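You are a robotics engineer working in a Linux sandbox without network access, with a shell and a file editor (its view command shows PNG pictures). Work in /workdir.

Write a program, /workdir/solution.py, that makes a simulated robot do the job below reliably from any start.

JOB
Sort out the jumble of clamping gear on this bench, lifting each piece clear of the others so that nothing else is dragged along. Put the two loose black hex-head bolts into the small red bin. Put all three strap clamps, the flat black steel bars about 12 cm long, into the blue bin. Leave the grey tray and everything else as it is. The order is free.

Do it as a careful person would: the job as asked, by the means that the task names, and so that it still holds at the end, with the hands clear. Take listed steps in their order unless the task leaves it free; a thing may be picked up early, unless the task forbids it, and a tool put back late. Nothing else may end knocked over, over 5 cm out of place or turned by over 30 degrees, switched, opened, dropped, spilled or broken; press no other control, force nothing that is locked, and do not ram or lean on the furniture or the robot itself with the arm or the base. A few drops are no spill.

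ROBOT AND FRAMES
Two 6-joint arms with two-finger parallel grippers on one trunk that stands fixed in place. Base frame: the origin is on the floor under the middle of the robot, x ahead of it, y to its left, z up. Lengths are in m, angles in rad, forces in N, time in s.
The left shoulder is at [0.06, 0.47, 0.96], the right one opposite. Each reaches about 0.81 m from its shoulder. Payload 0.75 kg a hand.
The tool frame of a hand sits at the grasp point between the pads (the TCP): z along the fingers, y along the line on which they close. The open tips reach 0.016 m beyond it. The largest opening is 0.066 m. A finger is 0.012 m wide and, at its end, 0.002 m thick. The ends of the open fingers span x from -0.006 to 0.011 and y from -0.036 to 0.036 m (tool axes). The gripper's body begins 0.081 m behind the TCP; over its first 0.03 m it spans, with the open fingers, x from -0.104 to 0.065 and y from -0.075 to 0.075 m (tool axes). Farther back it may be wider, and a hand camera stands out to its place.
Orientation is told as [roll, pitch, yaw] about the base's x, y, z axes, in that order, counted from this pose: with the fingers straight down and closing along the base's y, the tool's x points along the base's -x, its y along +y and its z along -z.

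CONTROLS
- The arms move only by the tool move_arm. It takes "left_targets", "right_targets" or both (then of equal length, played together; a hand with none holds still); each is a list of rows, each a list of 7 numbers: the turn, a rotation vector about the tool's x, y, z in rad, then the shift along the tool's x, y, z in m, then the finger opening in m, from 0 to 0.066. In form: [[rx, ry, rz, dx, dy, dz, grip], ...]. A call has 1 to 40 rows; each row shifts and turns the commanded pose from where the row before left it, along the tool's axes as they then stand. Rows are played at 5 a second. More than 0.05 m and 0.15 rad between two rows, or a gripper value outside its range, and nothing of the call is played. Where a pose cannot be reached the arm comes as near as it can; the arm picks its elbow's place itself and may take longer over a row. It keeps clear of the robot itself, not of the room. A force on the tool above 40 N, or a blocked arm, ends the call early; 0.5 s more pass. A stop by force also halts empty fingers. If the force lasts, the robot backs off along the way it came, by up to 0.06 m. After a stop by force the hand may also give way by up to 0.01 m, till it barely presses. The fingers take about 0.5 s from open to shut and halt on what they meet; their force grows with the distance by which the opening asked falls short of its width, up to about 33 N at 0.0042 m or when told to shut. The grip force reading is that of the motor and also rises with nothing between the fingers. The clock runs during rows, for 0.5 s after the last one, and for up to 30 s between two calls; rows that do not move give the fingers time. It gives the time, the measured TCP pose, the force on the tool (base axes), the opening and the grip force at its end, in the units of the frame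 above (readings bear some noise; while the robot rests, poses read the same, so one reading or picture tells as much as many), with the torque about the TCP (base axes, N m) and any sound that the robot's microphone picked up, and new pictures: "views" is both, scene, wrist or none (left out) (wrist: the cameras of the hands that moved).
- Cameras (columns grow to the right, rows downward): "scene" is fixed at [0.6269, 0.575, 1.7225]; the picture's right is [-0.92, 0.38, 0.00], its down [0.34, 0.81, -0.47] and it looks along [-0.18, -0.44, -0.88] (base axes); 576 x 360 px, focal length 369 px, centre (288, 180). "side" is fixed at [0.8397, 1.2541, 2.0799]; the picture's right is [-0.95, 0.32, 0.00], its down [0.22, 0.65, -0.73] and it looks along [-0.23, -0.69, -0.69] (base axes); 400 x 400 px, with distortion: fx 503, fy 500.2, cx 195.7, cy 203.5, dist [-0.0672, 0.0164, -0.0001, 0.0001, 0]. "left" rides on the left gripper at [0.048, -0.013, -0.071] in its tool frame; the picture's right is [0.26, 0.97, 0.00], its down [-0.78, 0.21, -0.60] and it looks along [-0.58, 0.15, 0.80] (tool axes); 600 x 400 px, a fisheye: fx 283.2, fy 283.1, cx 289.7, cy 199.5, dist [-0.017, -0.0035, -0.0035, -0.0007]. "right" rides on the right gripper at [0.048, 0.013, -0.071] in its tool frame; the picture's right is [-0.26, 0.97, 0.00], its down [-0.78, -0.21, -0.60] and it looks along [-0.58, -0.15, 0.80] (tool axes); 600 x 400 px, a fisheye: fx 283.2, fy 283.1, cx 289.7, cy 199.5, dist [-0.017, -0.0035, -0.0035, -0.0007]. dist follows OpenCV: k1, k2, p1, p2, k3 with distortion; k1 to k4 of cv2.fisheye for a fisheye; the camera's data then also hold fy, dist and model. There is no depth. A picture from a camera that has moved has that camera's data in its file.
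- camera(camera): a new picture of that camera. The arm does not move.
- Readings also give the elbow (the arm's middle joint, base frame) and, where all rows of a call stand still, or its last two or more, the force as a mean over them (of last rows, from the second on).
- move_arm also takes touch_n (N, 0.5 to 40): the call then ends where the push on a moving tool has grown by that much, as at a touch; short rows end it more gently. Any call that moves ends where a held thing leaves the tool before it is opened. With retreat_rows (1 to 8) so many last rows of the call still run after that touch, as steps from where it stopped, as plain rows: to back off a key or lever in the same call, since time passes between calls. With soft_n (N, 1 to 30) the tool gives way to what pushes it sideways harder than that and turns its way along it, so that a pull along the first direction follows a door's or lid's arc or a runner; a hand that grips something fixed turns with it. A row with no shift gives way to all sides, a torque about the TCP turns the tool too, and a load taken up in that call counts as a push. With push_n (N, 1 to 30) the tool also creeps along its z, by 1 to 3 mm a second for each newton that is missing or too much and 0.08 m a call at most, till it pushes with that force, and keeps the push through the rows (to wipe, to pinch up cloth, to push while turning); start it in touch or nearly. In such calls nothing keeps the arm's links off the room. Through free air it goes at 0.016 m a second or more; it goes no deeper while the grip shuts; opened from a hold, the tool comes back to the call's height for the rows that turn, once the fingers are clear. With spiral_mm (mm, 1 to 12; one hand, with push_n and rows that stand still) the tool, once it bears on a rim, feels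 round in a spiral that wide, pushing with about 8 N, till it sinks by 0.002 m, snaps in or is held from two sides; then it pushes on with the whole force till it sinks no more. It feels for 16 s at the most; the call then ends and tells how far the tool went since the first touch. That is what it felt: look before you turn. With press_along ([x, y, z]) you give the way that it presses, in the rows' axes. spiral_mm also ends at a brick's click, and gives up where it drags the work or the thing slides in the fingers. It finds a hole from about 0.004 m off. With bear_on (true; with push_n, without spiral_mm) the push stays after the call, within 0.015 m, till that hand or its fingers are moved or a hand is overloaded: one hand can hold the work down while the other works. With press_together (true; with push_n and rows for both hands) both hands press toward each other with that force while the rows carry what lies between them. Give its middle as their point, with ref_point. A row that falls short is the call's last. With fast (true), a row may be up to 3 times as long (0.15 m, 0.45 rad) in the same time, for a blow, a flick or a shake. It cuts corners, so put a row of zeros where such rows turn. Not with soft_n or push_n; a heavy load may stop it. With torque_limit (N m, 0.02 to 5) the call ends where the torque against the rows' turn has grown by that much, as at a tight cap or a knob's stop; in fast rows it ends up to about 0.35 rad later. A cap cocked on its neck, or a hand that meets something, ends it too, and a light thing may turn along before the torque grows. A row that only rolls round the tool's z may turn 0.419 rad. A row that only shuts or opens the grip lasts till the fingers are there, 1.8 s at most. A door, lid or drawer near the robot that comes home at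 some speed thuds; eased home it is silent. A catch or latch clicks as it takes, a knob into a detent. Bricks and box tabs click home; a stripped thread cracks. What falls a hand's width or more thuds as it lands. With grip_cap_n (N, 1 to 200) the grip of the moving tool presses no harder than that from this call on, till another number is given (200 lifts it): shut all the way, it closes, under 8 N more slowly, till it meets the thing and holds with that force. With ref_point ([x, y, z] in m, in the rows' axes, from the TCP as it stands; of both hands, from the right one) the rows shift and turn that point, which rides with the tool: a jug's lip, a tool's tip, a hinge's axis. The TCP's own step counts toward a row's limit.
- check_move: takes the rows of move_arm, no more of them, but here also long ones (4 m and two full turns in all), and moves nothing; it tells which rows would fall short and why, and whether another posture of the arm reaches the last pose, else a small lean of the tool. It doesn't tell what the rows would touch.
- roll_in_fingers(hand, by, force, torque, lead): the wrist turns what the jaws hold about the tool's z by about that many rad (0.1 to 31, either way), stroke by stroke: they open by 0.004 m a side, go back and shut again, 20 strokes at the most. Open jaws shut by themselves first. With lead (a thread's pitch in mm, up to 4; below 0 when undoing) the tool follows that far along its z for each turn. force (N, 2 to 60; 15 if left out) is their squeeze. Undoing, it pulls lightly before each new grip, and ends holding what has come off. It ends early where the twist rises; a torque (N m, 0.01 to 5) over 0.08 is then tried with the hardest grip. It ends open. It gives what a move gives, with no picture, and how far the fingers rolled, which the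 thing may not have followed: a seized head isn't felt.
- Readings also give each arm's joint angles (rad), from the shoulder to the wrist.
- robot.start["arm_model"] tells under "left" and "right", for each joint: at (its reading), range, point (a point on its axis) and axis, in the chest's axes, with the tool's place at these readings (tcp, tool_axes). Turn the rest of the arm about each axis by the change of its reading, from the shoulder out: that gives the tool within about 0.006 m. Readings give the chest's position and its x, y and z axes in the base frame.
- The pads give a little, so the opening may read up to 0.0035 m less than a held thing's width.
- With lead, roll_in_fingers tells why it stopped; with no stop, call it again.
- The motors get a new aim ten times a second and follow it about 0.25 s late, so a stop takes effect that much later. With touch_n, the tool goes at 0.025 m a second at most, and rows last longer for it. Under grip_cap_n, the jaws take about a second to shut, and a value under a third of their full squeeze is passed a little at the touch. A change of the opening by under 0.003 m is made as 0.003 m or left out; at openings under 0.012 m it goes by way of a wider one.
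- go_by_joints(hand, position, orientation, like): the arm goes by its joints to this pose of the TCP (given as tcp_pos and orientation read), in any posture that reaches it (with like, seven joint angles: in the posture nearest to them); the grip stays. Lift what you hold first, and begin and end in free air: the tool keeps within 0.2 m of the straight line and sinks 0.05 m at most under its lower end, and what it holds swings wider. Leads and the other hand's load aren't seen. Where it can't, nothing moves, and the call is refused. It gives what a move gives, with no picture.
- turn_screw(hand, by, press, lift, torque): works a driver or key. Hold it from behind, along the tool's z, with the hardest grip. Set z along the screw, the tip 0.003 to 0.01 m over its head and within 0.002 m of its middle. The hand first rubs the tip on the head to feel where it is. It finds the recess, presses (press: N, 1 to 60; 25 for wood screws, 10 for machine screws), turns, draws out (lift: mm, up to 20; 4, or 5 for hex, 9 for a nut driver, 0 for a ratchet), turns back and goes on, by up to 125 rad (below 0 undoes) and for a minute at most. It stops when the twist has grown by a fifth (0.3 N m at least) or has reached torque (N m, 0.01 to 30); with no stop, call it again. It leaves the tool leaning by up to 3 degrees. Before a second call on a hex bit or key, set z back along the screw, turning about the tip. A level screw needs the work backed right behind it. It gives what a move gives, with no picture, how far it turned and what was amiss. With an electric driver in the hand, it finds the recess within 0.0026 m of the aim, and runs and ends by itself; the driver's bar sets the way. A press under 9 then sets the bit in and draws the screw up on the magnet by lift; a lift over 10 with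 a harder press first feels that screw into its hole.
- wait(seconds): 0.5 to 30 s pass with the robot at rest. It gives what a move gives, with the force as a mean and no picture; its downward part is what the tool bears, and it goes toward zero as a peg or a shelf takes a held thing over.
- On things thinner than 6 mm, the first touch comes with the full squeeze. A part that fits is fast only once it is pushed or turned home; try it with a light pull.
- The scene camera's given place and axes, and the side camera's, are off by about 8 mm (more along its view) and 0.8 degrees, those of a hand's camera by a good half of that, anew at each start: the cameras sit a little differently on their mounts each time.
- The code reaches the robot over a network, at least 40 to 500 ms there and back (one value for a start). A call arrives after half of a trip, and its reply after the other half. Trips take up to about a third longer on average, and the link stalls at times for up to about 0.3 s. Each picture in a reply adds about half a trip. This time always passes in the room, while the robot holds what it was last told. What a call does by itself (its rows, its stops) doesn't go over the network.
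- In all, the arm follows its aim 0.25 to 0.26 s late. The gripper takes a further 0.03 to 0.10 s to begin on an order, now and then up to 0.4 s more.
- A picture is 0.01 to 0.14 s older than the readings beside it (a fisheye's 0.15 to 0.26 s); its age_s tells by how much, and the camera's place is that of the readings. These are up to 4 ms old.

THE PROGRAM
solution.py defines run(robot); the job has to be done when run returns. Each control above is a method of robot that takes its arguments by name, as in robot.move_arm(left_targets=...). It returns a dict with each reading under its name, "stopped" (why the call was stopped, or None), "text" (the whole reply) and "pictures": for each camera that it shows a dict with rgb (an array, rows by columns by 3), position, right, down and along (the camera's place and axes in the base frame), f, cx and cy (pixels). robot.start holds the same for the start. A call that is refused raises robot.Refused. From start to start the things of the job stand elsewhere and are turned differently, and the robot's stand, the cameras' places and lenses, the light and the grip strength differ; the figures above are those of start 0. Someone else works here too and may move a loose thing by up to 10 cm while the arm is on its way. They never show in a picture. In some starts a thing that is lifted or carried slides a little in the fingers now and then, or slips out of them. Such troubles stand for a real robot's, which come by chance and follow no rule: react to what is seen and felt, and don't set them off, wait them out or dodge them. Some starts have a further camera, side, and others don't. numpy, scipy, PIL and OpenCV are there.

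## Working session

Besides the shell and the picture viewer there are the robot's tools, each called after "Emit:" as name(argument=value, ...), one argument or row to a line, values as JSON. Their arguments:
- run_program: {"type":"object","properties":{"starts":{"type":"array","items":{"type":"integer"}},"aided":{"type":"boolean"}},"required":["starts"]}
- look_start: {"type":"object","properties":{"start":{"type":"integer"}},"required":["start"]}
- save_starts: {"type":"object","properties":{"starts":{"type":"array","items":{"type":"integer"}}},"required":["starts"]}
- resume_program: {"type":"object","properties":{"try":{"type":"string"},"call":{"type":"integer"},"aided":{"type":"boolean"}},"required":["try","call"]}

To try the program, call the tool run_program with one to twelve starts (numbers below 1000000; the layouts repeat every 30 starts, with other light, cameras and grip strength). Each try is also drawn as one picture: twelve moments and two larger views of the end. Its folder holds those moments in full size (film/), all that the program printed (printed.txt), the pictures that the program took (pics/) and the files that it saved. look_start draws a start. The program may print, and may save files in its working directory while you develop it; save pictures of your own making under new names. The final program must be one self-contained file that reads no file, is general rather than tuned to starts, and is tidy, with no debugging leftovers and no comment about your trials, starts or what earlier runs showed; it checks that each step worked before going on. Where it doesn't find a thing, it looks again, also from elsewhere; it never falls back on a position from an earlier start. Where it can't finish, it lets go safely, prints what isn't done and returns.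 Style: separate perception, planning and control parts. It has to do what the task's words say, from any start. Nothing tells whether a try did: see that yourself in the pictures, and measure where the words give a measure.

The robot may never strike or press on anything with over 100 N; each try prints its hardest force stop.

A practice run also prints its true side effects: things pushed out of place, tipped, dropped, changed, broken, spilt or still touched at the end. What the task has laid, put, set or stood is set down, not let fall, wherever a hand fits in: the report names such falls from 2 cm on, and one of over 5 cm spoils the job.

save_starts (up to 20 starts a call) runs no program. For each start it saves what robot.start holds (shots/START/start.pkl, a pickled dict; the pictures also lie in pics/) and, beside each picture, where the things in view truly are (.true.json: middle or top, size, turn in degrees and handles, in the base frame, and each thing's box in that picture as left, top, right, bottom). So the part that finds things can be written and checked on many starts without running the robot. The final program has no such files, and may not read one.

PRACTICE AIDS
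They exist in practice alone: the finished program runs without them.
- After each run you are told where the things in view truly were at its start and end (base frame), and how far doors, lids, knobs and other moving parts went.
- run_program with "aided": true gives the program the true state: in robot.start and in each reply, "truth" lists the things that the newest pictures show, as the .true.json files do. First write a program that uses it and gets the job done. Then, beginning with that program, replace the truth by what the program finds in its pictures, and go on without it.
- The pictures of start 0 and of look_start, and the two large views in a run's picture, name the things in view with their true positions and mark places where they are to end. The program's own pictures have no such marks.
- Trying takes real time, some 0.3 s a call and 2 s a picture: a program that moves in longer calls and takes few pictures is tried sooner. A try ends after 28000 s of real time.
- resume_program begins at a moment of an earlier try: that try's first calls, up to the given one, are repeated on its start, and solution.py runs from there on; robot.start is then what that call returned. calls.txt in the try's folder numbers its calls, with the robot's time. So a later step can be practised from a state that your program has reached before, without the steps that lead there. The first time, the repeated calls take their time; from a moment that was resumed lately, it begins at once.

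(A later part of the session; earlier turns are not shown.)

```bash
cd /workdir && cat src/30_view.py src/35_search.py src/40_estimate.py
```

```text
# --------------------------------------------------------------------------------------
# Perception: pictures and edges
# --------------------------------------------------------------------------------------

DIRECTIONS = 12
FISHEYE_RADIUS = 298
END_ON = 0.94  # an edge that points at the eye more than this tells nothing


def sample(image, pixels):
    """The image's values at an array of (column, row) places."""
    flat = np.clip(pixels.reshape(-1, 2), -1e4, 1e4).astype(np.float32)
    padded = np.concatenate([flat, np.zeros((1024 - len(flat) % 1024, 2), np.float32)])
    values = cv2.remap(image, padded.reshape(-1, 1024, 2), None, cv2.INTER_LINEAR,
                       borderMode=cv2.BORDER_REPLICATE)
    values = values.reshape(len(padded), *image.shape[2:])[:len(flat)]
    return values.reshape(pixels.shape[:-1] + image.shape[2:])


def colour_layers(rgb):
    """Brightness, blueness and redness as logarithms, so that contrast ignores exposure."""
    r, g, b = cv2.split(cv2.GaussianBlur(np.asarray(rgb, np.float32), (0, 0), 0.7) + 12)
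    colour = np.dstack([np.log(2 * b / (r + g)), np.log(2 * r / (g + b))]) * 0.7
    return np.dstack([np.log((r + g + b) / 3), cv2.GaussianBlur(colour, (0, 0), 0.7)])


def tints_of(layers):
    """Measures of colour by which things stand out. Black steel is dark, or brown where lit."""
    brightness, blueness, redness = cv2.split(layers)
    coolness = cv2.GaussianBlur(blueness - redness, (0, 0), 1.2)
    return {"light": brightness, "dark": -brightness, "blue": 1.4 * blueness, "red": 1.4 * redness,
            "cool": coolness, "steel": -brightness - 5 * np.minimum(np.abs(coolness + 0.27), 0.38)}


def grain_of(layers, area):
    """For each pixel, the slope of the layers that mere noise gives."""
    level = np.exp(cv2.blur(layers[..., 0], (5, 5)))
    slopes = cv2.blur(np.gradient(layers, axis=1), (1, 3))
    return np.percentile((np.linalg.norm(slopes, axis=2) * level)[area], 35) / level


def edge_distances(layers, grain, blur):
    """For each direction, how many pixels it is to an edge whose normal lies that way."""
    smooth = cv2.GaussianBlur(layers, (0, 0), blur)
    dx, dy = (cv2.Sobel(smooth, cv2.CV_32F, i, 1 - i) / 8 for i in (1, 0))
    strongest, gain = (dx ** 2 + dy ** 2).argmax(2)[..., None], 100 / np.maximum(grain, 0.01)
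    dx, dy = (np.take_along_axis(d, strongest, 2)[..., 0] * gain for d in (dx, dy))
    edges = cv2.Canny(dx.astype(np.int16), dy.astype(np.int16), 130, 300, L2gradient=True) > 0
    way, maps = np.arctan2(dy, dx) / np.pi * DIRECTIONS, []
    for k in range(DIRECTIONS):
        off = np.abs((way - k + DIRECTIONS / 2) % DIRECTIONS - DIRECTIONS / 2)
        blank = ~(edges & (off < 1.1))
        maps.append(cv2.distanceTransform(blank.astype(np.uint8), cv2.DIST_L2, 3))
    return np.minimum(maps, 100.0)


class View:
    """One picture and its lens. Points are given in the camera's frame."""

    def __init__(self, picture):
        self.rgb = np.asarray(picture["rgb"], np.uint8)
        axes = np.array([picture["right"], picture["down"], picture["along"]], float).T
        self.given_pose = make_pose(picture["position"], Rotation.from_matrix(axes).as_matrix())
        self.pose = self.given_pose
        self.focal = np.array([picture["f"], picture.get("fy", picture["f"])])
        self.centre = np.array([picture["cx"], picture["cy"]])
        self.fisheye = picture.get("model") == "fisheye"
        self.dist = np.asarray(picture.get("dist", np.zeros(5)), float)
        rows, columns = self.rgb.shape[:2]
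        self.grid = np.dstack(np.meshgrid(np.arange(columns), np.arange(rows)))
        self.lens_area = np.zeros((rows, columns), bool)
        self.lens_area[3:-3, 3:-3] = True
        if self.fisheye:
            self.lens_area &= np.linalg.norm(self.grid - self.centre, axis=2) < FISHEYE_RADIUS
        self.clear = self.lens_area
        self.layers = colour_layers(self.rgb)
        self.grain = grain_of(self.layers, self.lens_area)
        self.edge_distances = edge_distances(self.layers, self.grain, 0.9 if self.fisheye else 0.4)
        self.tints = tints_of(self.layers)

    def pixels(self, points):
        k = self.dist
        if self.fisheye:
            off_axis = np.hypot(points[..., :1], points[..., 1:2]) + 1e-12
            angle = np.minimum(np.arctan2(off_axis, points[..., 2:]), 1.4)
            s = angle ** 2
            bent = angle * (1 + s * (k[0] + s * (k[1] + s * (k[2] + s * k[3]))))
            return points[..., :2] * (bent / off_axis) * self.focal + self.centre
        plane = points[..., :2] / np.maximum(points[..., 2:], 1e-3)
        s = np.minimum((plane ** 2).sum(-1, keepdims=True), 1.0)
        return plane * (1 + s * (k[0] + s * (k[1] + s * k[4]))) * self.focal + self.centre

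    def cells(self, pixels):
        rows, columns = self.clear.shape
        return (np.clip(pixels[..., 1] + 0.5, 0, rows - 1).astype(int),
                np.clip(pixels[..., 0] + 0.5, 0, columns - 1).astype(int))

    def shows(self, pixels):
        return self.clear[self.cells(pixels)]

    def cover(self, solids, pose, margin=0):
        """The pixels that solids cover, their pose being given in the camera's frame."""
        mask = np.zeros(self.clear.shape, np.uint8)
        steps = np.linspace(0, 1, 8, endpoint=False)[:, None]
        for solid in solids:
            faces = carry(pose, solid.corners)[solid.hull.simplices][:, :, None]
            rims = self.pixels(faces + (np.roll(faces, -1, 1) - faces) * steps)
            for rim in np.clip(rims, -3000, 3000).round().astype(np.int32):
                cv2.fillPoly(mask, [rim.reshape(-1, 2)], 1)
        disc = cv2.getStructuringElement(cv2.MORPH_ELLIPSE, (2 * margin + 1,) * 2)
        return cv2.dilate(mask, disc) > 0

    def without(self, things):
        """The same view with the pixels of some things left out."""
        view = copy.copy(self)
        for thing in things:
            pose = inverse(self.pose) @ thing.pose
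            view.clear = view.clear & ~self.cover(thing.shape.solids, pose, 2)
        return view

    def lines(self, points, tangents):
        """The pixels of edge points, and the edges' normals there."""
        pixels = self.pixels(points)
        return pixels, unit(self.pixels(points + 1e-3 * tangents) - pixels)[..., ::-1] * (-1, 1)

    def edge_gaps(self, pixels, normals):
        """How far it is from each pixel to an edge with that normal, and whether it is in view."""
        way = np.round(np.arctan2(normals[..., 1], normals[..., 0]) / np.pi * DIRECTIONS)
        cells = self.cells(pixels)
        return self.edge_distances[(way.astype(int) % DIRECTIONS, *cells)], self.clear[cells]


class Outline:
    """The edge points of a shape that a view shows, given what stands in the way."""

    def __init__(self, view, shape, pose, others=()):
        self.view, self.tint, self.play = view, shape.tint, shape.play
        eye = view.pose[:3, 3]
        sight = unit(shape.points - carry(inverse(pose), eye[None]))
        slants = [(face * sight).sum(1) for face in shape.faces]
        first, second = slants[0] < 0, slants[1] < 0
        border = first != second
        kept = border | (shape.sharp & (np.maximum(*slants) < -0.12))
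        kept &= np.abs((shape.tangents * sight).sum(1)) < END_ON
        points, facing = carry(pose, shape.points), kept.sum()
        kept &= view.shows(view.pixels(carry(inverse(view.pose), points)))
        for other, at, grown in [(shape, pose, -7e-4)] + [(o.shape, o.pose, 1e-3) for o in others]:
            index = np.flatnonzero(kept)
            local = carry(inverse(at), np.vstack([eye, points[index]]))
            for solid in other.solids:
                kept[index[solid.hides(local[0], local[1:], grown)]] = False
        self.points, self.border, self.lengthwise = points[kept], border[kept], shape.lengthwise[kept]
        self.tinted = self.border & (shape.polarity[kept] > 0)
        self.share_in_view = kept.sum() / max(facing, 1)
        self.tangents = shape.tangents[kept] @ pose[:3, :3].T
        outward = (shape.faces[0] + shape.faces[1])[kept] @ pose[:3, :3].T
        across = unit(np.cross(self.tangents, self.points - eye))
        self.across = across * np.where((across * outward).sum(1, keepdims=True) < 0, -1, 1)

    def match(self, reach):
        """Pairs each point with an edge of the picture some `reach` pixels from it at most."""
        view = self.view
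        to_camera = inverse(view.pose)
        here, ahead, beside = (view.pixels(carry(to_camera, self.points + 1e-4 * step))
                               for step in (0.0, self.tangents, self.across))
        along = unit(ahead - here)
        normal = along[:, ::-1] * [1, -1]
        scale = ((beside - here) * normal).sum(1) / 1e-4
        normal *= np.sign(scale)[:, None]
        self.pixels, self.normal, self.scale = here, normal, np.abs(scale) + 1e-9

        steps = np.arange(-int(2.5 * reach) - 3, int(2.5 * reach) + 4)
        places = (here[:, None, None] + normal[:, None, None] * steps[:, None, None]
                  + along[:, None, None] * np.array([-1.5, 0, 1.5])[:, None])
        profile = sample(view.layers, places).mean(2)
        strength = np.linalg.norm(profile[:, :-2] - profile[:, 2:], axis=2) / 2
        left, mid, right = strength[:, :-2], strength[:, 1:-1], strength[:, 2:]
        faint = np.maximum(sample(view.grain, here)[:, None] * 3, 0.012)
        peak = (mid >= left) & (mid > right) & (mid > faint)
        quality = peak * mid / (mid + 0.04)
        if self.tint in view.tints:
            tint = sample(view.tints[self.tint], places).mean(2)
            expected = tint[:, 1:-3] - tint[:, 3:-1] > 0.5 * mid
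            quality *= np.where(expected | ~self.tinted[:, None], 1.0, 0.3)
        offsets = steps[2:-2] + peak * 0.5 * (right - left) / np.maximum(2 * mid - left - right, 1e-9)
        best = np.arange(len(here)), (quality * np.exp(-0.5 * (offsets / reach) ** 2)).argmax(1)
        self.offsets, self.quality = offsets[best], quality[best]
        self.weights = (self.quality / (1 + (self.offsets / reach) ** 2) ** 2
                        / ((0.8 * reach / self.scale) ** 2 + 0.001 ** 2))
        return self

    def equations(self, origin):
        """How each point crosses its edge as the shape is nudged about origin."""
        return np.hstack([self.across, np.cross(self.points - origin, self.across)])

    def hits(self):
        """For each point, from 0 to 1, how well the picture bears it out."""
        near = np.exp(-0.5 * (self.offsets / (0.9 + self.play * self.scale)) ** 2)
        return near * np.minimum(self.quality / 0.45, 1.0)


def support(outlines, unseen):
    """From 0 to 1, how well pictures bear a shape out. Its sides and its ends count alike."""
    hits, lengthwise, border = np.hstack([(o.hits(), o.lengthwise, o.border) for o in outlines])
    weights = np.array([lengthwise, 1 - lengthwise]) * (0.4 + 0.6 * border)
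    return np.mean((weights @ hits + 3 * unseen) / (weights.sum(1) + 3))


def fit_pose(views, shape, pose, spread, others=(), reaches=(5, 3, 2, 1.5, 1.5)):
    """Pulls one shape onto the pictures' edges; spread is its doubt in the six ways to move."""
    start = pose
    stiffness = np.diag(np.asarray(spread, float) ** -2)
    for reach in reaches:
        firmness, pull = stiffness, -stiffness @ twist_between(start, pose)
        for view in views:
            outline = Outline(view, shape, pose, others).match(reach)
            rows = outline.equations(pose[:3, 3])
            weighted = rows.T * outline.weights
            firmness = firmness + weighted @ rows
            pull += weighted @ (outline.offsets / outline.scale)
        pose = nudged(pose, np.linalg.solve(firmness, pull))
    return pose
# --------------------------------------------------------------------------------------
# Perception: searching pictures for a shape
# --------------------------------------------------------------------------------------

WORK_AREA = make_pose((0.53, 0.0, BENCH_TOP))
WORK_HALF = (0.33, 0.55)


def tint_map(view, tint, pixels_per_metre):
    """For each pixel, from 0 to 1, how well its colour suits a shape."""
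    tints = view.tints
    vivid = np.maximum(tints["blue"], tints["red"])
    if tint == "steel":
        window = np.ones((int(0.07 * pixels_per_metre) | 1,) * 2, np.uint8)
        return cv2.morphologyEx(tints[tint], cv2.MORPH_TOPHAT, window) * np.clip(6 - 10 * vivid, 0, 2.5)
    if tint == "light":
        return 0.6 + (tints[tint] - np.median(tints[tint][view.lens_area])) / 0.4 - 5 * (vivid - 0.15).clip(0)
    if tint == "grey":
        window = (int(0.25 * pixels_per_metre) | 1,) * 2
        coolness = np.where(vivid < 0.25, tints["cool"], np.median(tints["cool"]))
        measure = 0.3 + (coolness - cv2.blur(coolness, window)) / 0.06
    else:
        measure = (tints[tint] - 0.3) / 0.28
    return np.clip(measure, 0, 1)


def resting_poses(shape, spots):
    """Every way in which a shape can rest at the spots, in turns that move its ends by a step."""
    yaws = np.arange(*shape.yaw_range, shape.step / shape.radius)
    places = make_pose(spots[:, None] * (1, 1, 0) + BENCH_TOP * UP, about(2, yaws))
    poses = (places[:, :, None] @ shape.lies).reshape(-1, 4, 4)
    ends = carry(poses, np.array([shape.low, shape.high]) * (1, 0, 0))
    return poses[(np.abs(ends[..., :2] - WORK_AREA[:2, 3]) < np.add(WORK_HALF, 0.2)).all((1, 2))]


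def spots_around(pose, half, step):
    xs, ys = (np.linspace(-h, h, int(2 * h / step) + 2) for h in half)
    return carry(pose, np.dstack([*np.meshgrid(xs, ys), np.zeros((len(ys), len(xs)))]).reshape(-1, 3))


def overlaps(shape, pose, thing):
    """Whether a shape would reach into a thing. Only a piece can lie inside a container."""
    pose = inverse(thing.pose) @ pose
    if shape.rank == PIECE:
        inner = np.linspace(0, shape.corners - 0.004 * np.sign(shape.corners), 25).reshape(-1, 3)
        return thing.shape.distance(carry(pose, inner), 0.001).min() < 0
    return (shape.rank == thing.shape.rank
            and thing.shape.envelope.distance(carry(pose, shape.points)).min() < -0.015)


class Search:
    """Finds the pose at which a shape agrees best with some views, among known things."""

    def __init__(self, views, shape, near, others):
        self.shape, self.others = shape, others
        self.views = [view.without([t for t in others if t.shape.rank <= shape.rank]) for view in views]
        self.scales = [view.focal[0] / np.linalg.norm(view.pose[:3, 3] - near) for view in views]
        self.tints = [tint_map(view, shape.tint, scale) for view, scale in zip(views, self.scales)]
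        self.random = np.random.default_rng(0)
        self.order = self.random.permutation(len(shape.points))

    def colour_scores(self, poses):
        points, total, count = carry(poses, self.shape.core), 0.4, 1.0
        for view, tint in zip(self.views, self.tints):
            cells = view.cells(view.pixels(carry(inverse(view.pose), points.reshape(-1, 3))))
            shown = view.clear[cells].reshape(len(poses), -1)
            total += np.clip(tint[cells].reshape(shown.shape), 0, shown).sum(1)
            count += shown.sum(1)
        return total / count

    def outline_scores(self, poses, tolerance, samples=130):
        """How near edges lie to the outlines, and how well the colour falls off across them."""
        shape, chosen = self.shape, self.order[:samples]
        points, sums = shape.points[chosen], np.zeros((4, 2 * len(poses)))
        for view, tint, scale in zip(self.views, self.tints, self.scales):
            eyes = np.einsum("ni,nij->nj", view.pose[:3, 3] - poses[:, :3, 3], poses[:, :3, :3])
            first, second = (eyes @ face[chosen].T > (face[chosen] * points).sum(1) for face in shape.faces)
            kept = (first != second) | (first & shape.sharp[chosen])
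            kept &= np.abs(unit(eyes) @ shape.tangents[chosen].T) < END_ON
            to_camera = inverse(view.pose) @ poses
            tangents = shape.tangents[chosen] @ to_camera[:, :3, :3].swapaxes(1, 2)
            pixels, normals = view.lines(carry(to_camera, points)[kept], tangents[kept])
            gaps, shown = view.edge_gaps(pixels, normals)
            width, sides = max(tolerance * scale, 1.2), ((first * 1.0 - second) * shape.polarity[chosen])[kept]
            outward, blurred = normals * sides[:, None] * (width + 1.5), cv2.blur(tint, (int(width),) * 2)
            fall = np.clip(blurred[view.cells(pixels - outward)] - blurred[view.cells(pixels + outward)], -0.5, 1)
            counts = np.where(shown, 1.0, 0.2)
            groups = (2 * np.arange(len(poses))[:, None] + shape.lengthwise[chosen])[kept]
            sums += [np.bincount(groups, values, 2 * len(poses)) for values in
                     (shown * np.exp(-0.5 * (gaps / width) ** 2), shown * fall, counts, counts * sides ** 2)]
        return (sums[:2] / (sums[2:] + 2)).reshape(2, -1, 2).mean(2)

    def distinct(self, poses, scores, count):
        """The best poses, leaving out those that are much like a better one."""
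        order = np.argsort(-scores)[:2500]
        marks, kept = carry(poses[order], np.array([self.shape.low, self.shape.high])), []
        while len(order) and len(kept) < count:
            kept.append(order[0])
            apart = np.abs(marks - marks[0]).max((1, 2)) > 1.2 * self.shape.step
            order, marks = order[apart], marks[apart]
        return poses[kept]

    def rough_scores(self, poses, tolerance, samples):
        return np.concatenate([self.outline_scores(part, tolerance, samples).sum(0) * (0.4 + self.colour_scores(part))
                               for part in np.array_split(poses, len(poses) // 3000 + 1)])

    def narrow_down(self, poses, count, tilting):
        """From poses that lie a step apart to a few that fit closely."""
        colours, step = self.colour_scores(poses), self.shape.step
        poses = poses[np.argsort(-colours)[:(colours > 0.5).sum() + 1]]
        if len(poses) > 8000:
            poses = poses[np.argsort(self.rough_scores(poses, 0.6 * step, 45))[-5000:]]
        angle = 0.8 / self.shape.radius
        scatter = np.array([1, 1, 1, angle, angle, angle] if tilting else [1, 1, 0, 0, 0, angle])
        for share, parents in ((0.6, 10 * count), (0.35, 4 * count), (0.2, 2 * count), (0.13, count), (0.1, count)):
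            best = self.distinct(poses, self.rough_scores(poses, share * step, int(110 / share)), parents)
            twists = self.random.normal(size=(len(best), 35, 6)) * scatter * 0.7 * share * step
            poses = np.concatenate([best, nudged(best[:, None], twists).reshape(-1, 4, 4)])
        return best

    def judge(self, pose):
        """How well the views bear a pose out, and the largest share of the shape that one shows."""
        outlines = [Outline(view, self.shape, pose, self.others).match(1.5) for view in self.views]
        edges, contrast = self.outline_scores(pose[None], 0.001 + self.shape.play)[:, 0]
        score = 0.5 * support(outlines, 0.3) + 0.25 * edges + 0.25 * contrast
        score *= min(0.4 + self.colour_scores(pose[None])[0], 1)
        return score, max(outline.share_in_view for outline in outlines)

    def candidates(self, spots, tilting=False):
        """Scores and poses at which the shape may rest near the spots, best first."""
        shape, found = self.shape, []
        spread = (spread_of if tilting else level_spread)(0.004, 0.06)
        reaches = (4, 2.5, 1.5) if all(view.fisheye for view in self.views) else (2.5, 2, 1.5)
        for pose in self.narrow_down(resting_poses(shape, spots), 8, tilting):
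            pose = fit_pose(self.views, shape, pose, spread, self.others, reaches)
            score, share = self.judge(pose)
            if share > 0.35 and not any(overlaps(shape, pose, other) for other in self.others):
                found.append((score, pose))
        return sorted(found, key=lambda candidate: -candidate[0])
# --------------------------------------------------------------------------------------
# Perception: one joint estimate of where cameras and things are
# --------------------------------------------------------------------------------------

def spread_of(shift, angle):
    return np.array([shift] * 3 + [angle] * 3)


def level_spread(shift, angle):
    """The doubt of a thing that rests on a level face."""
    return np.array([shift, shift, 1e-4, 1e-3, 1e-3, angle])


class Thing:
    def __init__(self, name, shape=None, pose=None):
        self.name, self.shape, self.pose = name, shape, pose
        self.last_seen, self.contents = None, {}


class Estimate:
    """A Kalman filter over the poses of things and cameras, fed with edges."""

    def __init__(self, things):
        self.slots = {thing: slice(6 * i, 6 * i + 6) for i, thing in enumerate(things)}
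        self.covariance = np.zeros((6 * len(things),) * 2)

    def place(self, thing, pose, spread):
        """Sets a thing's pose anew and forgets what was known of it."""
        self.covariance[self.slots[thing]] = self.covariance[:, self.slots[thing]] = 0
        thing.pose = pose
        self.loosen(thing, spread)

    def loosen(self, thing, spread):
        self.covariance[self.slots[thing], self.slots[thing]] += np.diag(np.square(spread))

    def doubt(self, thing):
        return self.covariance[self.slots[thing], self.slots[thing]]

    def saved(self):
        return self.covariance.copy(), {thing: thing.pose for thing in self.slots}

    def restore(self, saved):
        self.covariance = saved[0].copy()
        for thing, pose in saved[1].items():
            thing.pose = pose

    def aim(self, camera, outlines):
        """Searches a camera's doubt for the pose that explains most edges."""
        view = camera.view
        points = np.vstack([o.points for o in outlines])
        tangents = np.vstack([o.tangents for o in outlines])
        random = np.random.default_rng(0)
        chosen = random.permutation(len(points))[:160]
        root = np.linalg.cholesky(self.doubt(camera))
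        draws = np.vstack([np.zeros(6), 1.2 * random.normal(size=(2500, 6))])
        for tolerance, scatter in ((5.0, 0.45), (3.5, 0.22), (2.5, 0.1), (2.0, 0.0)):
            poses = nudged(camera.pose, draws @ root.T)
            to_camera = inverse(poses @ camera.mount)
            turned = tangents[chosen] @ to_camera[:, :3, :3].swapaxes(1, 2)
            gaps, shown = view.edge_gaps(*view.lines(carry(to_camera, points[chosen]), turned))
            scores = np.where(shown, np.exp(-0.5 * (gaps / tolerance) ** 2), 0.3).mean(1)
            order = np.argsort(0.002 * (draws ** 2).sum(1) - scores)[:25]
            parents = draws[order]
            draws = np.vstack([parents, parents.repeat(30, 0) + scatter * random.normal(size=(750, 6))])
        return poses[order[0]]

    def absorb(self, camera, first_guess, things, blockers):
        """Fits the camera and the things together to one picture."""
        before = {thing: thing.pose for thing in self.slots if thing.pose is not None}
        view, size = camera.view, len(self.covariance)
        change = np.zeros(size)
        change[self.slots[camera]] = twist_between(camera.pose, first_guess)
        camera.pose = first_guess
        for reach in (4, 3, 2, 1.5, 1.5) if view.fisheye else (2.5, 1.5, 1.2, 1.2):
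            view.pose = camera.pose @ camera.mount
            firmness, pull = np.zeros((size, size)), np.zeros(size)
            for thing in things:
                outline = outline_of(view, thing, blockers).match(reach)
                rows = np.zeros((len(outline.points), size))
                rows[:, self.slots[thing]] = outline.equations(thing.pose[:3, 3])
                rows[:, self.slots[camera]] = -outline.equations(camera.pose[:3, 3])
                weighted = rows.T * outline.weights / 3
                firmness += weighted @ rows
                pull += weighted @ (outline.offsets / outline.scale)
            covariance = np.linalg.solve(np.eye(size) + self.covariance @ firmness, self.covariance)
            change = covariance @ (pull + firmness @ change)
            for thing, pose in before.items():
                thing.pose = nudged(pose, change[self.slots[thing]])
        self.covariance = (covariance + covariance.T) / 2
        view.pose = camera.pose @ camera.mount


def outline_of(view, thing, blockers):
    return Outline(view, thing.shape, thing.pose, [b for b in blockers if b is not thing])


def find_mount(view, nominal, opening):
    """Where a hand's camera truly sits on the tool, from where it shows the fingers."""
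    fingers = finger_shape(opening)
    view.pose = nominal
    outline = Outline(view, fingers, np.eye(4))
    steps = np.linspace(-0.016, 0.016, 19)
    shifts, to_camera = box(steps, steps, steps), inverse(nominal)
    points = carry(to_camera, outline.points[::3] + shifts[:, None])
    gaps, shown = view.edge_gaps(*view.lines(points, outline.tangents[::3] @ to_camera[:3, :3].T))
    scores = (np.exp(-0.5 * (gaps / 3.5) ** 2) * shown).mean(1) - 200 * (shifts ** 2).sum(1)
    fits = [fit_pose([view], fingers, make_pose(shifts[i]), spread_of(0.004, 0.006))
            for i in np.argsort(-scores)[:5]]
    pose = max(fits, key=lambda fit: Outline(view, fingers, fit).match(1.5).hits().sum())
    return inverse(pose) @ nominal
```

```bash
cd /workdir && cat src/50_scene.py src/60_arm.py
```

```text
# --------------------------------------------------------------------------------------
# Perception: the scene, kept up to date picture by picture
# --------------------------------------------------------------------------------------

FOUND_SPREADS = {OVERHEAD: level_spread(0.03, 0.05), CONTAINER: level_spread(0.03, 0.1),
                 PIECE: level_spread(0.003, 0.05)}


def levelled(pose):
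    return make_pose((*pose[:2, 3], BENCH_TOP), about(2, np.arctan2(pose[1, 0], pose[0, 0])))


def settled(shape, pose):
    """The pose in which a piece comes to rest when it is let go just above the floor."""
    lie = max(shape.lies, key=lambda lie: lie[2, :3] @ pose[2, :3])
    return levelled(pose @ inverse(lie)) @ lie


def facing(pose, other):
    """A container's pose, turned half round if that brings it nearer to another."""
    return pose @ make_pose(axes=about(2, np.pi * (pose[:3, 0] @ other[:3, 0] < 0)))


def spots_in(container, step):
    return spots_around(container.pose, container.shape.half - 0.012, step)


def lies_in(thing, container):
    if thing.pose is None or container.pose is None or container.shape.rank != CONTAINER:
        return False
    place = (inverse(container.pose) @ thing.pose)[:3, 3]
    return bool((np.abs(place) < (*container.shape.half - WALL, container.shape.height + 0.005)).all())


class Camera(Thing):
    """A fixed camera with its newest view."""

    def __init__(self, name, picture):
        self.view, self.mount, self.spread = View(picture), np.eye(4), spread_of(0.008, 0.014)
        super().__init__(name, pose=self.view.pose)

    def take(self, picture):
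        self.view = View(picture)
        self.view.pose = self.pose @ self.mount


class HandCamera(Camera):
    """A camera that rides on a tool. Its pose is the true pose of that tool."""

    def __init__(self, side, picture, reading, width):
        super().__init__(side, picture)
        self.mount = find_mount(self.view, inverse(reading) @ self.view.pose, width)
        self.pose, self.reading, self.spread = reading, reading, spread_of(0.006, 0.05)
        self.view.pose = reading @ self.mount
        self.hide(finger_shape(width), np.eye(4))

    @property
    def offset(self):
        """The twist from the tool's reading to its true pose."""
        return twist_between(self.reading, self.pose)

    def hide(self, shape, pose):
        self.view.clear = self.view.clear & ~self.view.cover(shape.solids, inverse(self.mount) @ pose, 4)

    def advance(self, picture, reading, width, load):
        """Takes a new view, and tells how much doubt the way to it has added."""
        shift, angle = gap_between(self.reading, reading)
        travel = min(shift + 0.1 * angle, 0.3)
        self.pose, self.reading = nudged(reading, self.offset), reading
        self.take(picture)
        self.hide(finger_shape(width), np.eye(4))
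        if load:
            self.hide(load.shape, load.pose)
        return spread_of(0.001 + 0.01 * travel, 0.005 + 0.06 * travel)


class Scene:
    """What is on the bench. A thing whose place is not known has no pose."""

    def __init__(self, cameras):
        self.beam, self.tray = Thing("tapping arm", BEAM), Thing("tray", TRAY)
        self.blue_bin, self.red_bin = Thing("blue bin", BLUE_BIN), Thing("red bin", RED_BIN)
        self.clamps = [Thing("strap clamp", CLAMP) for _ in range(3)]
        self.bolts = [Thing("bolt", BOLT) for _ in range(2)]
        self.containers = [self.tray, self.blue_bin, self.red_bin]
        self.fixtures, self.pieces = [self.beam] + self.containers, self.clamps + self.bolts
        self.cameras, self.recent = cameras, []
        self.estimate = Estimate(cameras + self.fixtures + self.pieces)
        for camera in cameras:
            self.estimate.loosen(camera, camera.spread)

    def known(self, but=None):
        return [t for t in self.fixtures + self.pieces if t.pose is not None and t is not but]

    def obstacles(self, but=None):
        if self.beam.pose is None:
            return self.known(but)
        return self.known(but) + [Thing(self.beam.name, BEAM, self.beam.pose @ SECOND_BEAM)]

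    def lose(self, thing):
        """Notes that a thing is gone from its place, with all that lay in it."""
        thing.contents = {piece: inverse(thing.pose) @ piece.pose
                          for piece in self.pieces if lies_in(piece, thing)}
        for lost in [thing, *thing.contents]:
            lost.last_seen, lost.pose = lost.pose, None
        self.recent = []

    def place(self, thing, pose):
        """Notes where a thing has been found, with all that lay in it."""
        pose = facing(pose, thing.last_seen) if thing.contents else pose
        self.estimate.place(thing, pose, FOUND_SPREADS[thing.shape.rank])
        for piece, inside in thing.contents.items():
            self.place(piece, pose @ inside)

    def stir(self, place):
        """Allows for the things around a place having been nudged by a hand."""
        self.recent = []
        for thing in self.known(self.beam):
            if np.linalg.norm(thing.pose[:3, 3] - place) < 0.17:
                self.estimate.loosen(thing, level_spread(0.002, 0.002 / thing.shape.radius))

    def register(self, camera, things):
        """Sets a camera and some things right by the camera's newest view."""
        camera.view.pose = camera.pose @ camera.mount
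        outlines = {thing: outline_of(camera.view, thing, self.known()) for thing in things}
        if sum(len(outline.points) for outline in outlines.values()) >= 20:
            guess = self.estimate.aim(camera, outlines.values())
            shown = [thing for thing in things if len(outlines[thing].points)]
            self.estimate.absorb(camera, guess, shown, self.known())

    def register_afresh(self, saved, things):
        """Sets all cameras right, beginning from the estimate before the things were found."""
        poses = {thing: thing.pose for thing in things if thing.pose is not None}
        self.estimate.restore(saved)
        for thing, pose in poses.items():
            self.place(thing, pose)
        for camera in self.cameras:
            self.register(camera, self.known())
        for camera in self.cameras:
            camera.view.pose = camera.pose @ camera.mount

    def find_fixtures(self):
        """Looks for the missing large things in the newest views of all cameras."""
        saved, self.recent = self.estimate.saved(), [camera.view for camera in self.cameras]
        missing = [thing for thing in self.fixtures if thing.pose is None]
        for thing in missing:
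            if thing in self.containers:
                thing.pose = self.vote(thing.shape)
                self.register_afresh(saved, missing)
        for thing in [thing for thing in missing if thing.pose is None] + missing:
            centre, half = (WORK_AREA, WORK_HALF) if thing.pose is None else (thing.pose, (0.1, 0.1))
            search = Search(self.recent, thing.shape, centre[:3, 3], self.known(thing))
            found = search.candidates(spots_around(centre, half, thing.shape.step))
            found.append((0.38 if thing.pose is None else search.judge(thing.pose)[0], thing.pose))
            thing.pose = max(found, key=lambda candidate: candidate[0])[1]
        self.register_afresh(saved, missing)
        self.recent = []

    def vote(self, shape):
        """The pose on which views agree best, although their cameras are not yet set right."""
        spots = spots_around(WORK_AREA, WORK_HALF, shape.step)
        loose = [self.estimate.doubt(camera)[3, 3] > 0.02 ** 2 for camera in self.cameras]
        lists = [Search([camera.view], shape, WORK_AREA[:3, 3], self.known()).candidates(spots, tilting)
                 for camera, tilting in zip(self.cameras, loose)]

        def alike(a, b):
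            twist = twist_between(a, b)
            return np.linalg.norm(twist[:3]) < 0.06 and (twist[5] + 0.25) % np.pi < 0.5

        def votes(pose):
            return sum(max((score ** 4 for score, other in found if alike(pose, other)), default=0)
                       for found in lists)

        tallies = [(votes(pose) + score ** 4 * (0.1 if tilting else 0.5), pose)
                   for tilting, found in zip(loose, lists) for score, pose in found]
        tally, pose = max(tallies, key=lambda entry: entry[0], default=(0, None))
        return levelled(pose) if tally ** 0.25 > 0.55 else None

    def see(self, camera):
        """Takes in the newest view of a hand's camera, and follows what has been moved."""
        saved = self.estimate.saved()
        self.register(camera, self.known())
        doubted = [thing for thing in self.known(self.beam) if self.support(thing, camera.view) < 0.55]
        if doubted:
            self.estimate.restore(saved)
            doubted += [piece for piece in self.pieces for thing in doubted if lies_in(piece, thing)]
            self.register(camera, [thing for thing in self.known() if thing not in doubted])
            for thing in self.known():
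                if thing in doubted and thing.pose is not None:
                    self.trace(thing, camera)
        self.recent = self.recent[-4:] + [camera.view]

    def support(self, thing, view):
        """How well a view bears a thing out; fully, if it shows too little of it to tell."""
        outline = outline_of(view, thing, self.known())
        distance = np.linalg.norm(view.pose[:3, 3] - thing.pose[:3, 3])
        least_share, most_distance = (0.45, 0.25) if thing in self.pieces else (0.25, 0.45)
        if outline.share_in_view < least_share or distance > most_distance:
            return 1.0
        return support([outline.match(1.5)], 0.65)

    def trace(self, thing, camera):
        """Looks for a thing around the place where a view fails to show it."""
        view, shape = camera.view, thing.shape
        if self.support(thing, view) < 0.55:
            search = Search([view], shape, thing.pose[:3, 3], self.known(thing))
            spots = spots_around(levelled(thing.pose), (0.12, 0.12), shape.step)
            for container in self.containers:
                if shape.rank == PIECE and lies_in(thing, container):
                    spots = spots_in(container, shape.step)
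            score, pose = max(search.candidates(spots, shape.rank == CONTAINER), default=(0, None),
                              key=lambda found: found[0] + 0.08 * within(found[1], thing.pose, 0.02, 0.3))
            if score > max(search.judge(thing.pose)[0] + 0.1, 0.55):
                self.lose(thing)
                self.place(thing, pose if shape.rank == PIECE else levelled(pose))
            elif self.support(thing, view) < 0.38:
                self.lose(thing)
        if thing.pose is not None:
            self.register(camera, [thing])

    def areas_around(self, lead):
        """Spots where a piece may lie, area by area from a place on, and whether each has walls."""
        lead = np.r_[lead[:2], BENCH_TOP]
        areas = [(spots_in(thing, BOLT.step), True) for thing in self.containers if thing.pose is not None]
        for centre in lead + box((0, -0.2, 0.2), (0, -0.2, 0.2), [0]):
            if (np.abs(centre - WORK_AREA[:3, 3])[:2] < WORK_HALF).all():
                areas.append((spots_around(make_pose(centre), (0.11, 0.11), BOLT.step), False))
        return sorted(areas, key=lambda area: np.linalg.norm(area[0] - lead, axis=1).min() - 0.015 * area[1])

    def find_pieces(self, camera, spots, least, tilting=False):
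        """Looks for the missing pieces in the recent views, taking the clearest first."""
        while missing := {piece.shape: piece for piece in self.pieces if piece.pose is None}:
            found = [(*candidate, piece) for shape, piece in missing.items() for candidate in
                     Search(self.recent[::-1], shape, spots.mean(0), self.known()).candidates(spots, tilting)]
            score, pose, piece = max(found, key=lambda entry: entry[0], default=(0, None, None))
            if score < least:
                break
            self.place(piece, pose)
            self.trace(piece, camera)
# --------------------------------------------------------------------------------------
# Planning: what an arm reaches
# --------------------------------------------------------------------------------------

SWIVEL, UPPER, ELBOW = range(3)
STRETCHED = 0.8  # elbow bend under which the joints' friction reads as a large force
FOREARM_POINTS = box((-0.02, 0.02), (-0.033, 0.033), np.linspace(0.06, 0.26, 9))


class ArmModel:
    """Joints in order: swivel, upper arm, elbow, forearm roll, wrist bend, tool roll.

    Upper arm and elbow lower the tool as they grow. offset is the twist that leads from
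    the tool's pose by the joints to its true pose.
    """

    def __init__(self, start, side):
        model = start["arm_model"][side]
        shoulder, elbow, wrist = np.array(model["point"])[[1, 3, 5]]
        self.shoulder, self.offset = shoulder + start["chest position"], np.zeros(6)
        self.upper, self.fore, self.hand = (
            np.linalg.norm(v) for v in (elbow - shoulder, wrist - elbow, model["tcp"] - wrist))
        ahead = np.cross(model["axis"][1], UP)
        crank = np.arctan2((elbow - shoulder) @ ahead, (elbow - shoulder) @ UP) - model["at"][1]
        self.limits = np.delete(np.array(model["range"]), 2, axis=0)
        self.limits[UPPER] = 0.2, self.limits[UPPER, 1] + crank  # chucks hang behind the shoulders
        self.limits[ELBOW] = 0.33, self.limits[ELBOW, 1] - crank  # a straight elbow locks
        self.limits[4, 0] = 0.2  # a straight wrist would make both rolls swing

    def joints(self, poses):
        """The joint angles for tool poses, with the elbow up. Out of reach, it is straight."""
        poses = nudged(poses, -self.offset)
        wrist = poses[..., :3, 3] - self.hand * poses[..., :3, 2] - self.shoulder
        cosine = ((wrist ** 2).sum(-1) - self.upper ** 2 - self.fore ** 2) / (2 * self.upper * self.fore)
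        elbow = np.arccos(np.clip(cosine, -1, 1))
        upper = (np.arctan2(np.hypot(wrist[..., 0], wrist[..., 1]), wrist[..., 2])
                 - np.arctan2(self.fore * np.sin(elbow), self.upper + self.fore * np.cos(elbow)))
        return self.with_wrist(np.arctan2(wrist[..., 1], wrist[..., 0]), upper, elbow, poses[..., :3, :3])

    @staticmethod
    def with_wrist(swivel, upper, elbow, axes):
        r = about(1, -upper - elbow) @ about(2, -swivel) @ axes
        return np.stack([swivel, upper, elbow, np.arctan2(r[..., 1, 2], r[..., 0, 2]),
                         np.arccos(np.clip(r[..., 2, 2], -1, 1)),
                         np.arctan2(r[..., 2, 1], -r[..., 2, 0])], -1)

    @staticmethod
    def tool_axes(joints):
        swivel, upper, elbow, roll, bend, twist = np.moveaxis(joints, -1, 0)
        return (about(2, swivel) @ about(1, upper + elbow)
                @ about(2, roll) @ about(1, bend) @ about(2, twist))

    def tool_pose(self, joints):
        swivel, upper, elbow = np.moveaxis(joints, -1, 0)[:3]
        links = self.upper * about(1, upper) + self.fore * about(1, upper + elbow)
        axes = self.tool_axes(joints)
        position = self.shoulder + (about(2, swivel) @ links + self.hand * axes)[..., 2]
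        return nudged(make_pose(position, axes), self.offset)

    def swept(self, joints, points):
        """Where points of the tool's frame and the forearm's sides are in some postures."""
        swivel, upper, elbow = np.moveaxis(joints, -1, 0)[:3]
        forearm = make_pose(self.shoulder + self.upper * (about(2, swivel) @ about(1, upper))[..., 2],
                            about(2, swivel) @ about(1, upper + elbow))
        return np.concatenate([carry(self.tool_pose(joints), points), carry(forearm, FOREARM_POINTS)], -2)

    def leeway(self, joints):
        """The angle that is left to the nearest end of a joint's range."""
        return np.minimum(joints - self.limits[:, 0], self.limits[:, 1] - joints).min(-1)

    def strain(self, joints):
        """A cost for postures near the ends of the arm's reach; infinite beyond them."""
        leeway = self.leeway(joints)
        stretch = np.maximum(STRETCHED + 0.05 - joints[..., ELBOW], 0)
        return np.where(leeway > 0, np.maximum(1 - leeway / 0.2, 0) ** 2 + 3 * stretch ** 2, np.inf)

    def hand_in_plane(self, joints):
        """From the wrist to the tool in the arm's plane, as a complex number: up, and outward."""
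        axes = about(2, -joints[..., SWIVEL]) @ self.tool_axes(joints)
        return self.hand * (axes[..., 2, 2] + 1j * axes[..., 0, 2])

    def leaning(self, joints, upper, elbow, lean):
        swivel = joints[..., SWIVEL]
        axes = about(2, swivel) @ about(1, lean) @ about(2, -swivel) @ self.tool_axes(joints)
        return self.with_wrist(swivel, upper, elbow, axes)

    def with_upper_arm(self, joints, least):
        """The same tool position with the upper arm's angle kept above least; the hand leans for it."""
        upper, elbow, hand = joints[..., UPPER], joints[..., ELBOW], self.hand_in_plane(joints)
        held = np.maximum(upper, least)
        span = (self.upper * (np.exp(1j * upper) - np.exp(1j * held))
                + self.fore * np.exp(1j * (upper + elbow)) + hand)
        cosine = (self.fore ** 2 + abs(span) ** 2 - abs(hand) ** 2) / (2 * self.fore * abs(span))
        slope = np.angle(span) % (2 * np.pi) - np.arccos(np.clip(cosine, -1, 1))
        lean = np.angle((span - self.fore * np.exp(1j * slope)) / hand)
        return np.where((held > upper)[..., None], self.leaning(joints, held, slope - held, lean), joints)

    def raised(self, joints, heights):
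        """The tool lifted by the elbow. Where that would come too straight, the hand leans out."""
        upper, elbow, hand = joints[..., UPPER], joints[..., ELBOW], self.hand_in_plane(joints)
        wanted = np.cos(upper + elbow) + heights / self.fore
        slope = np.maximum(np.arccos(np.clip(wanted, -1, 1)), upper + np.minimum(elbow, 0.47))
        rest = (wanted - np.cos(slope)) * self.fore
        lean = np.arccos(np.clip((hand.real + rest) / abs(hand), -1, 1)) - np.angle(hand) % (2 * np.pi)
        return self.leaning(joints, upper, slope - upper, lean * (rest > 1e-6))

    def stepped(self, path):
        """A path on which a stretched arm moves its upper arm and elbow in turn, rising first.

        Moved against each other there, their friction would add up to a stop on force.
        """
        steps = np.diff(path, axis=0)
        opposed = ((steps[:, UPPER] * steps[:, ELBOW] < -1e-6)
                   & (np.minimum(path[1:, ELBOW], path[:-1, ELBOW]) < STRETCHED))
        parts, first = [path[:1]], 0
        while first < len(steps):
            last = first + 1
            while (opposed[first] and last < len(steps) and opposed[last]
                   and abs(path[last + 1, ELBOW] - path[first, ELBOW]) < 0.17):
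                last += 1
            if opposed[first]:
                middle = (path[first] + path[last]) / 2
                top = np.minimum(path[first], path[last])
                parts.append([self.with_wrist(middle[SWIVEL], top[UPPER], top[ELBOW], self.tool_axes(middle))])
            parts.append(path[last:last + 1])
            first = last
        return np.concatenate(parts)
```

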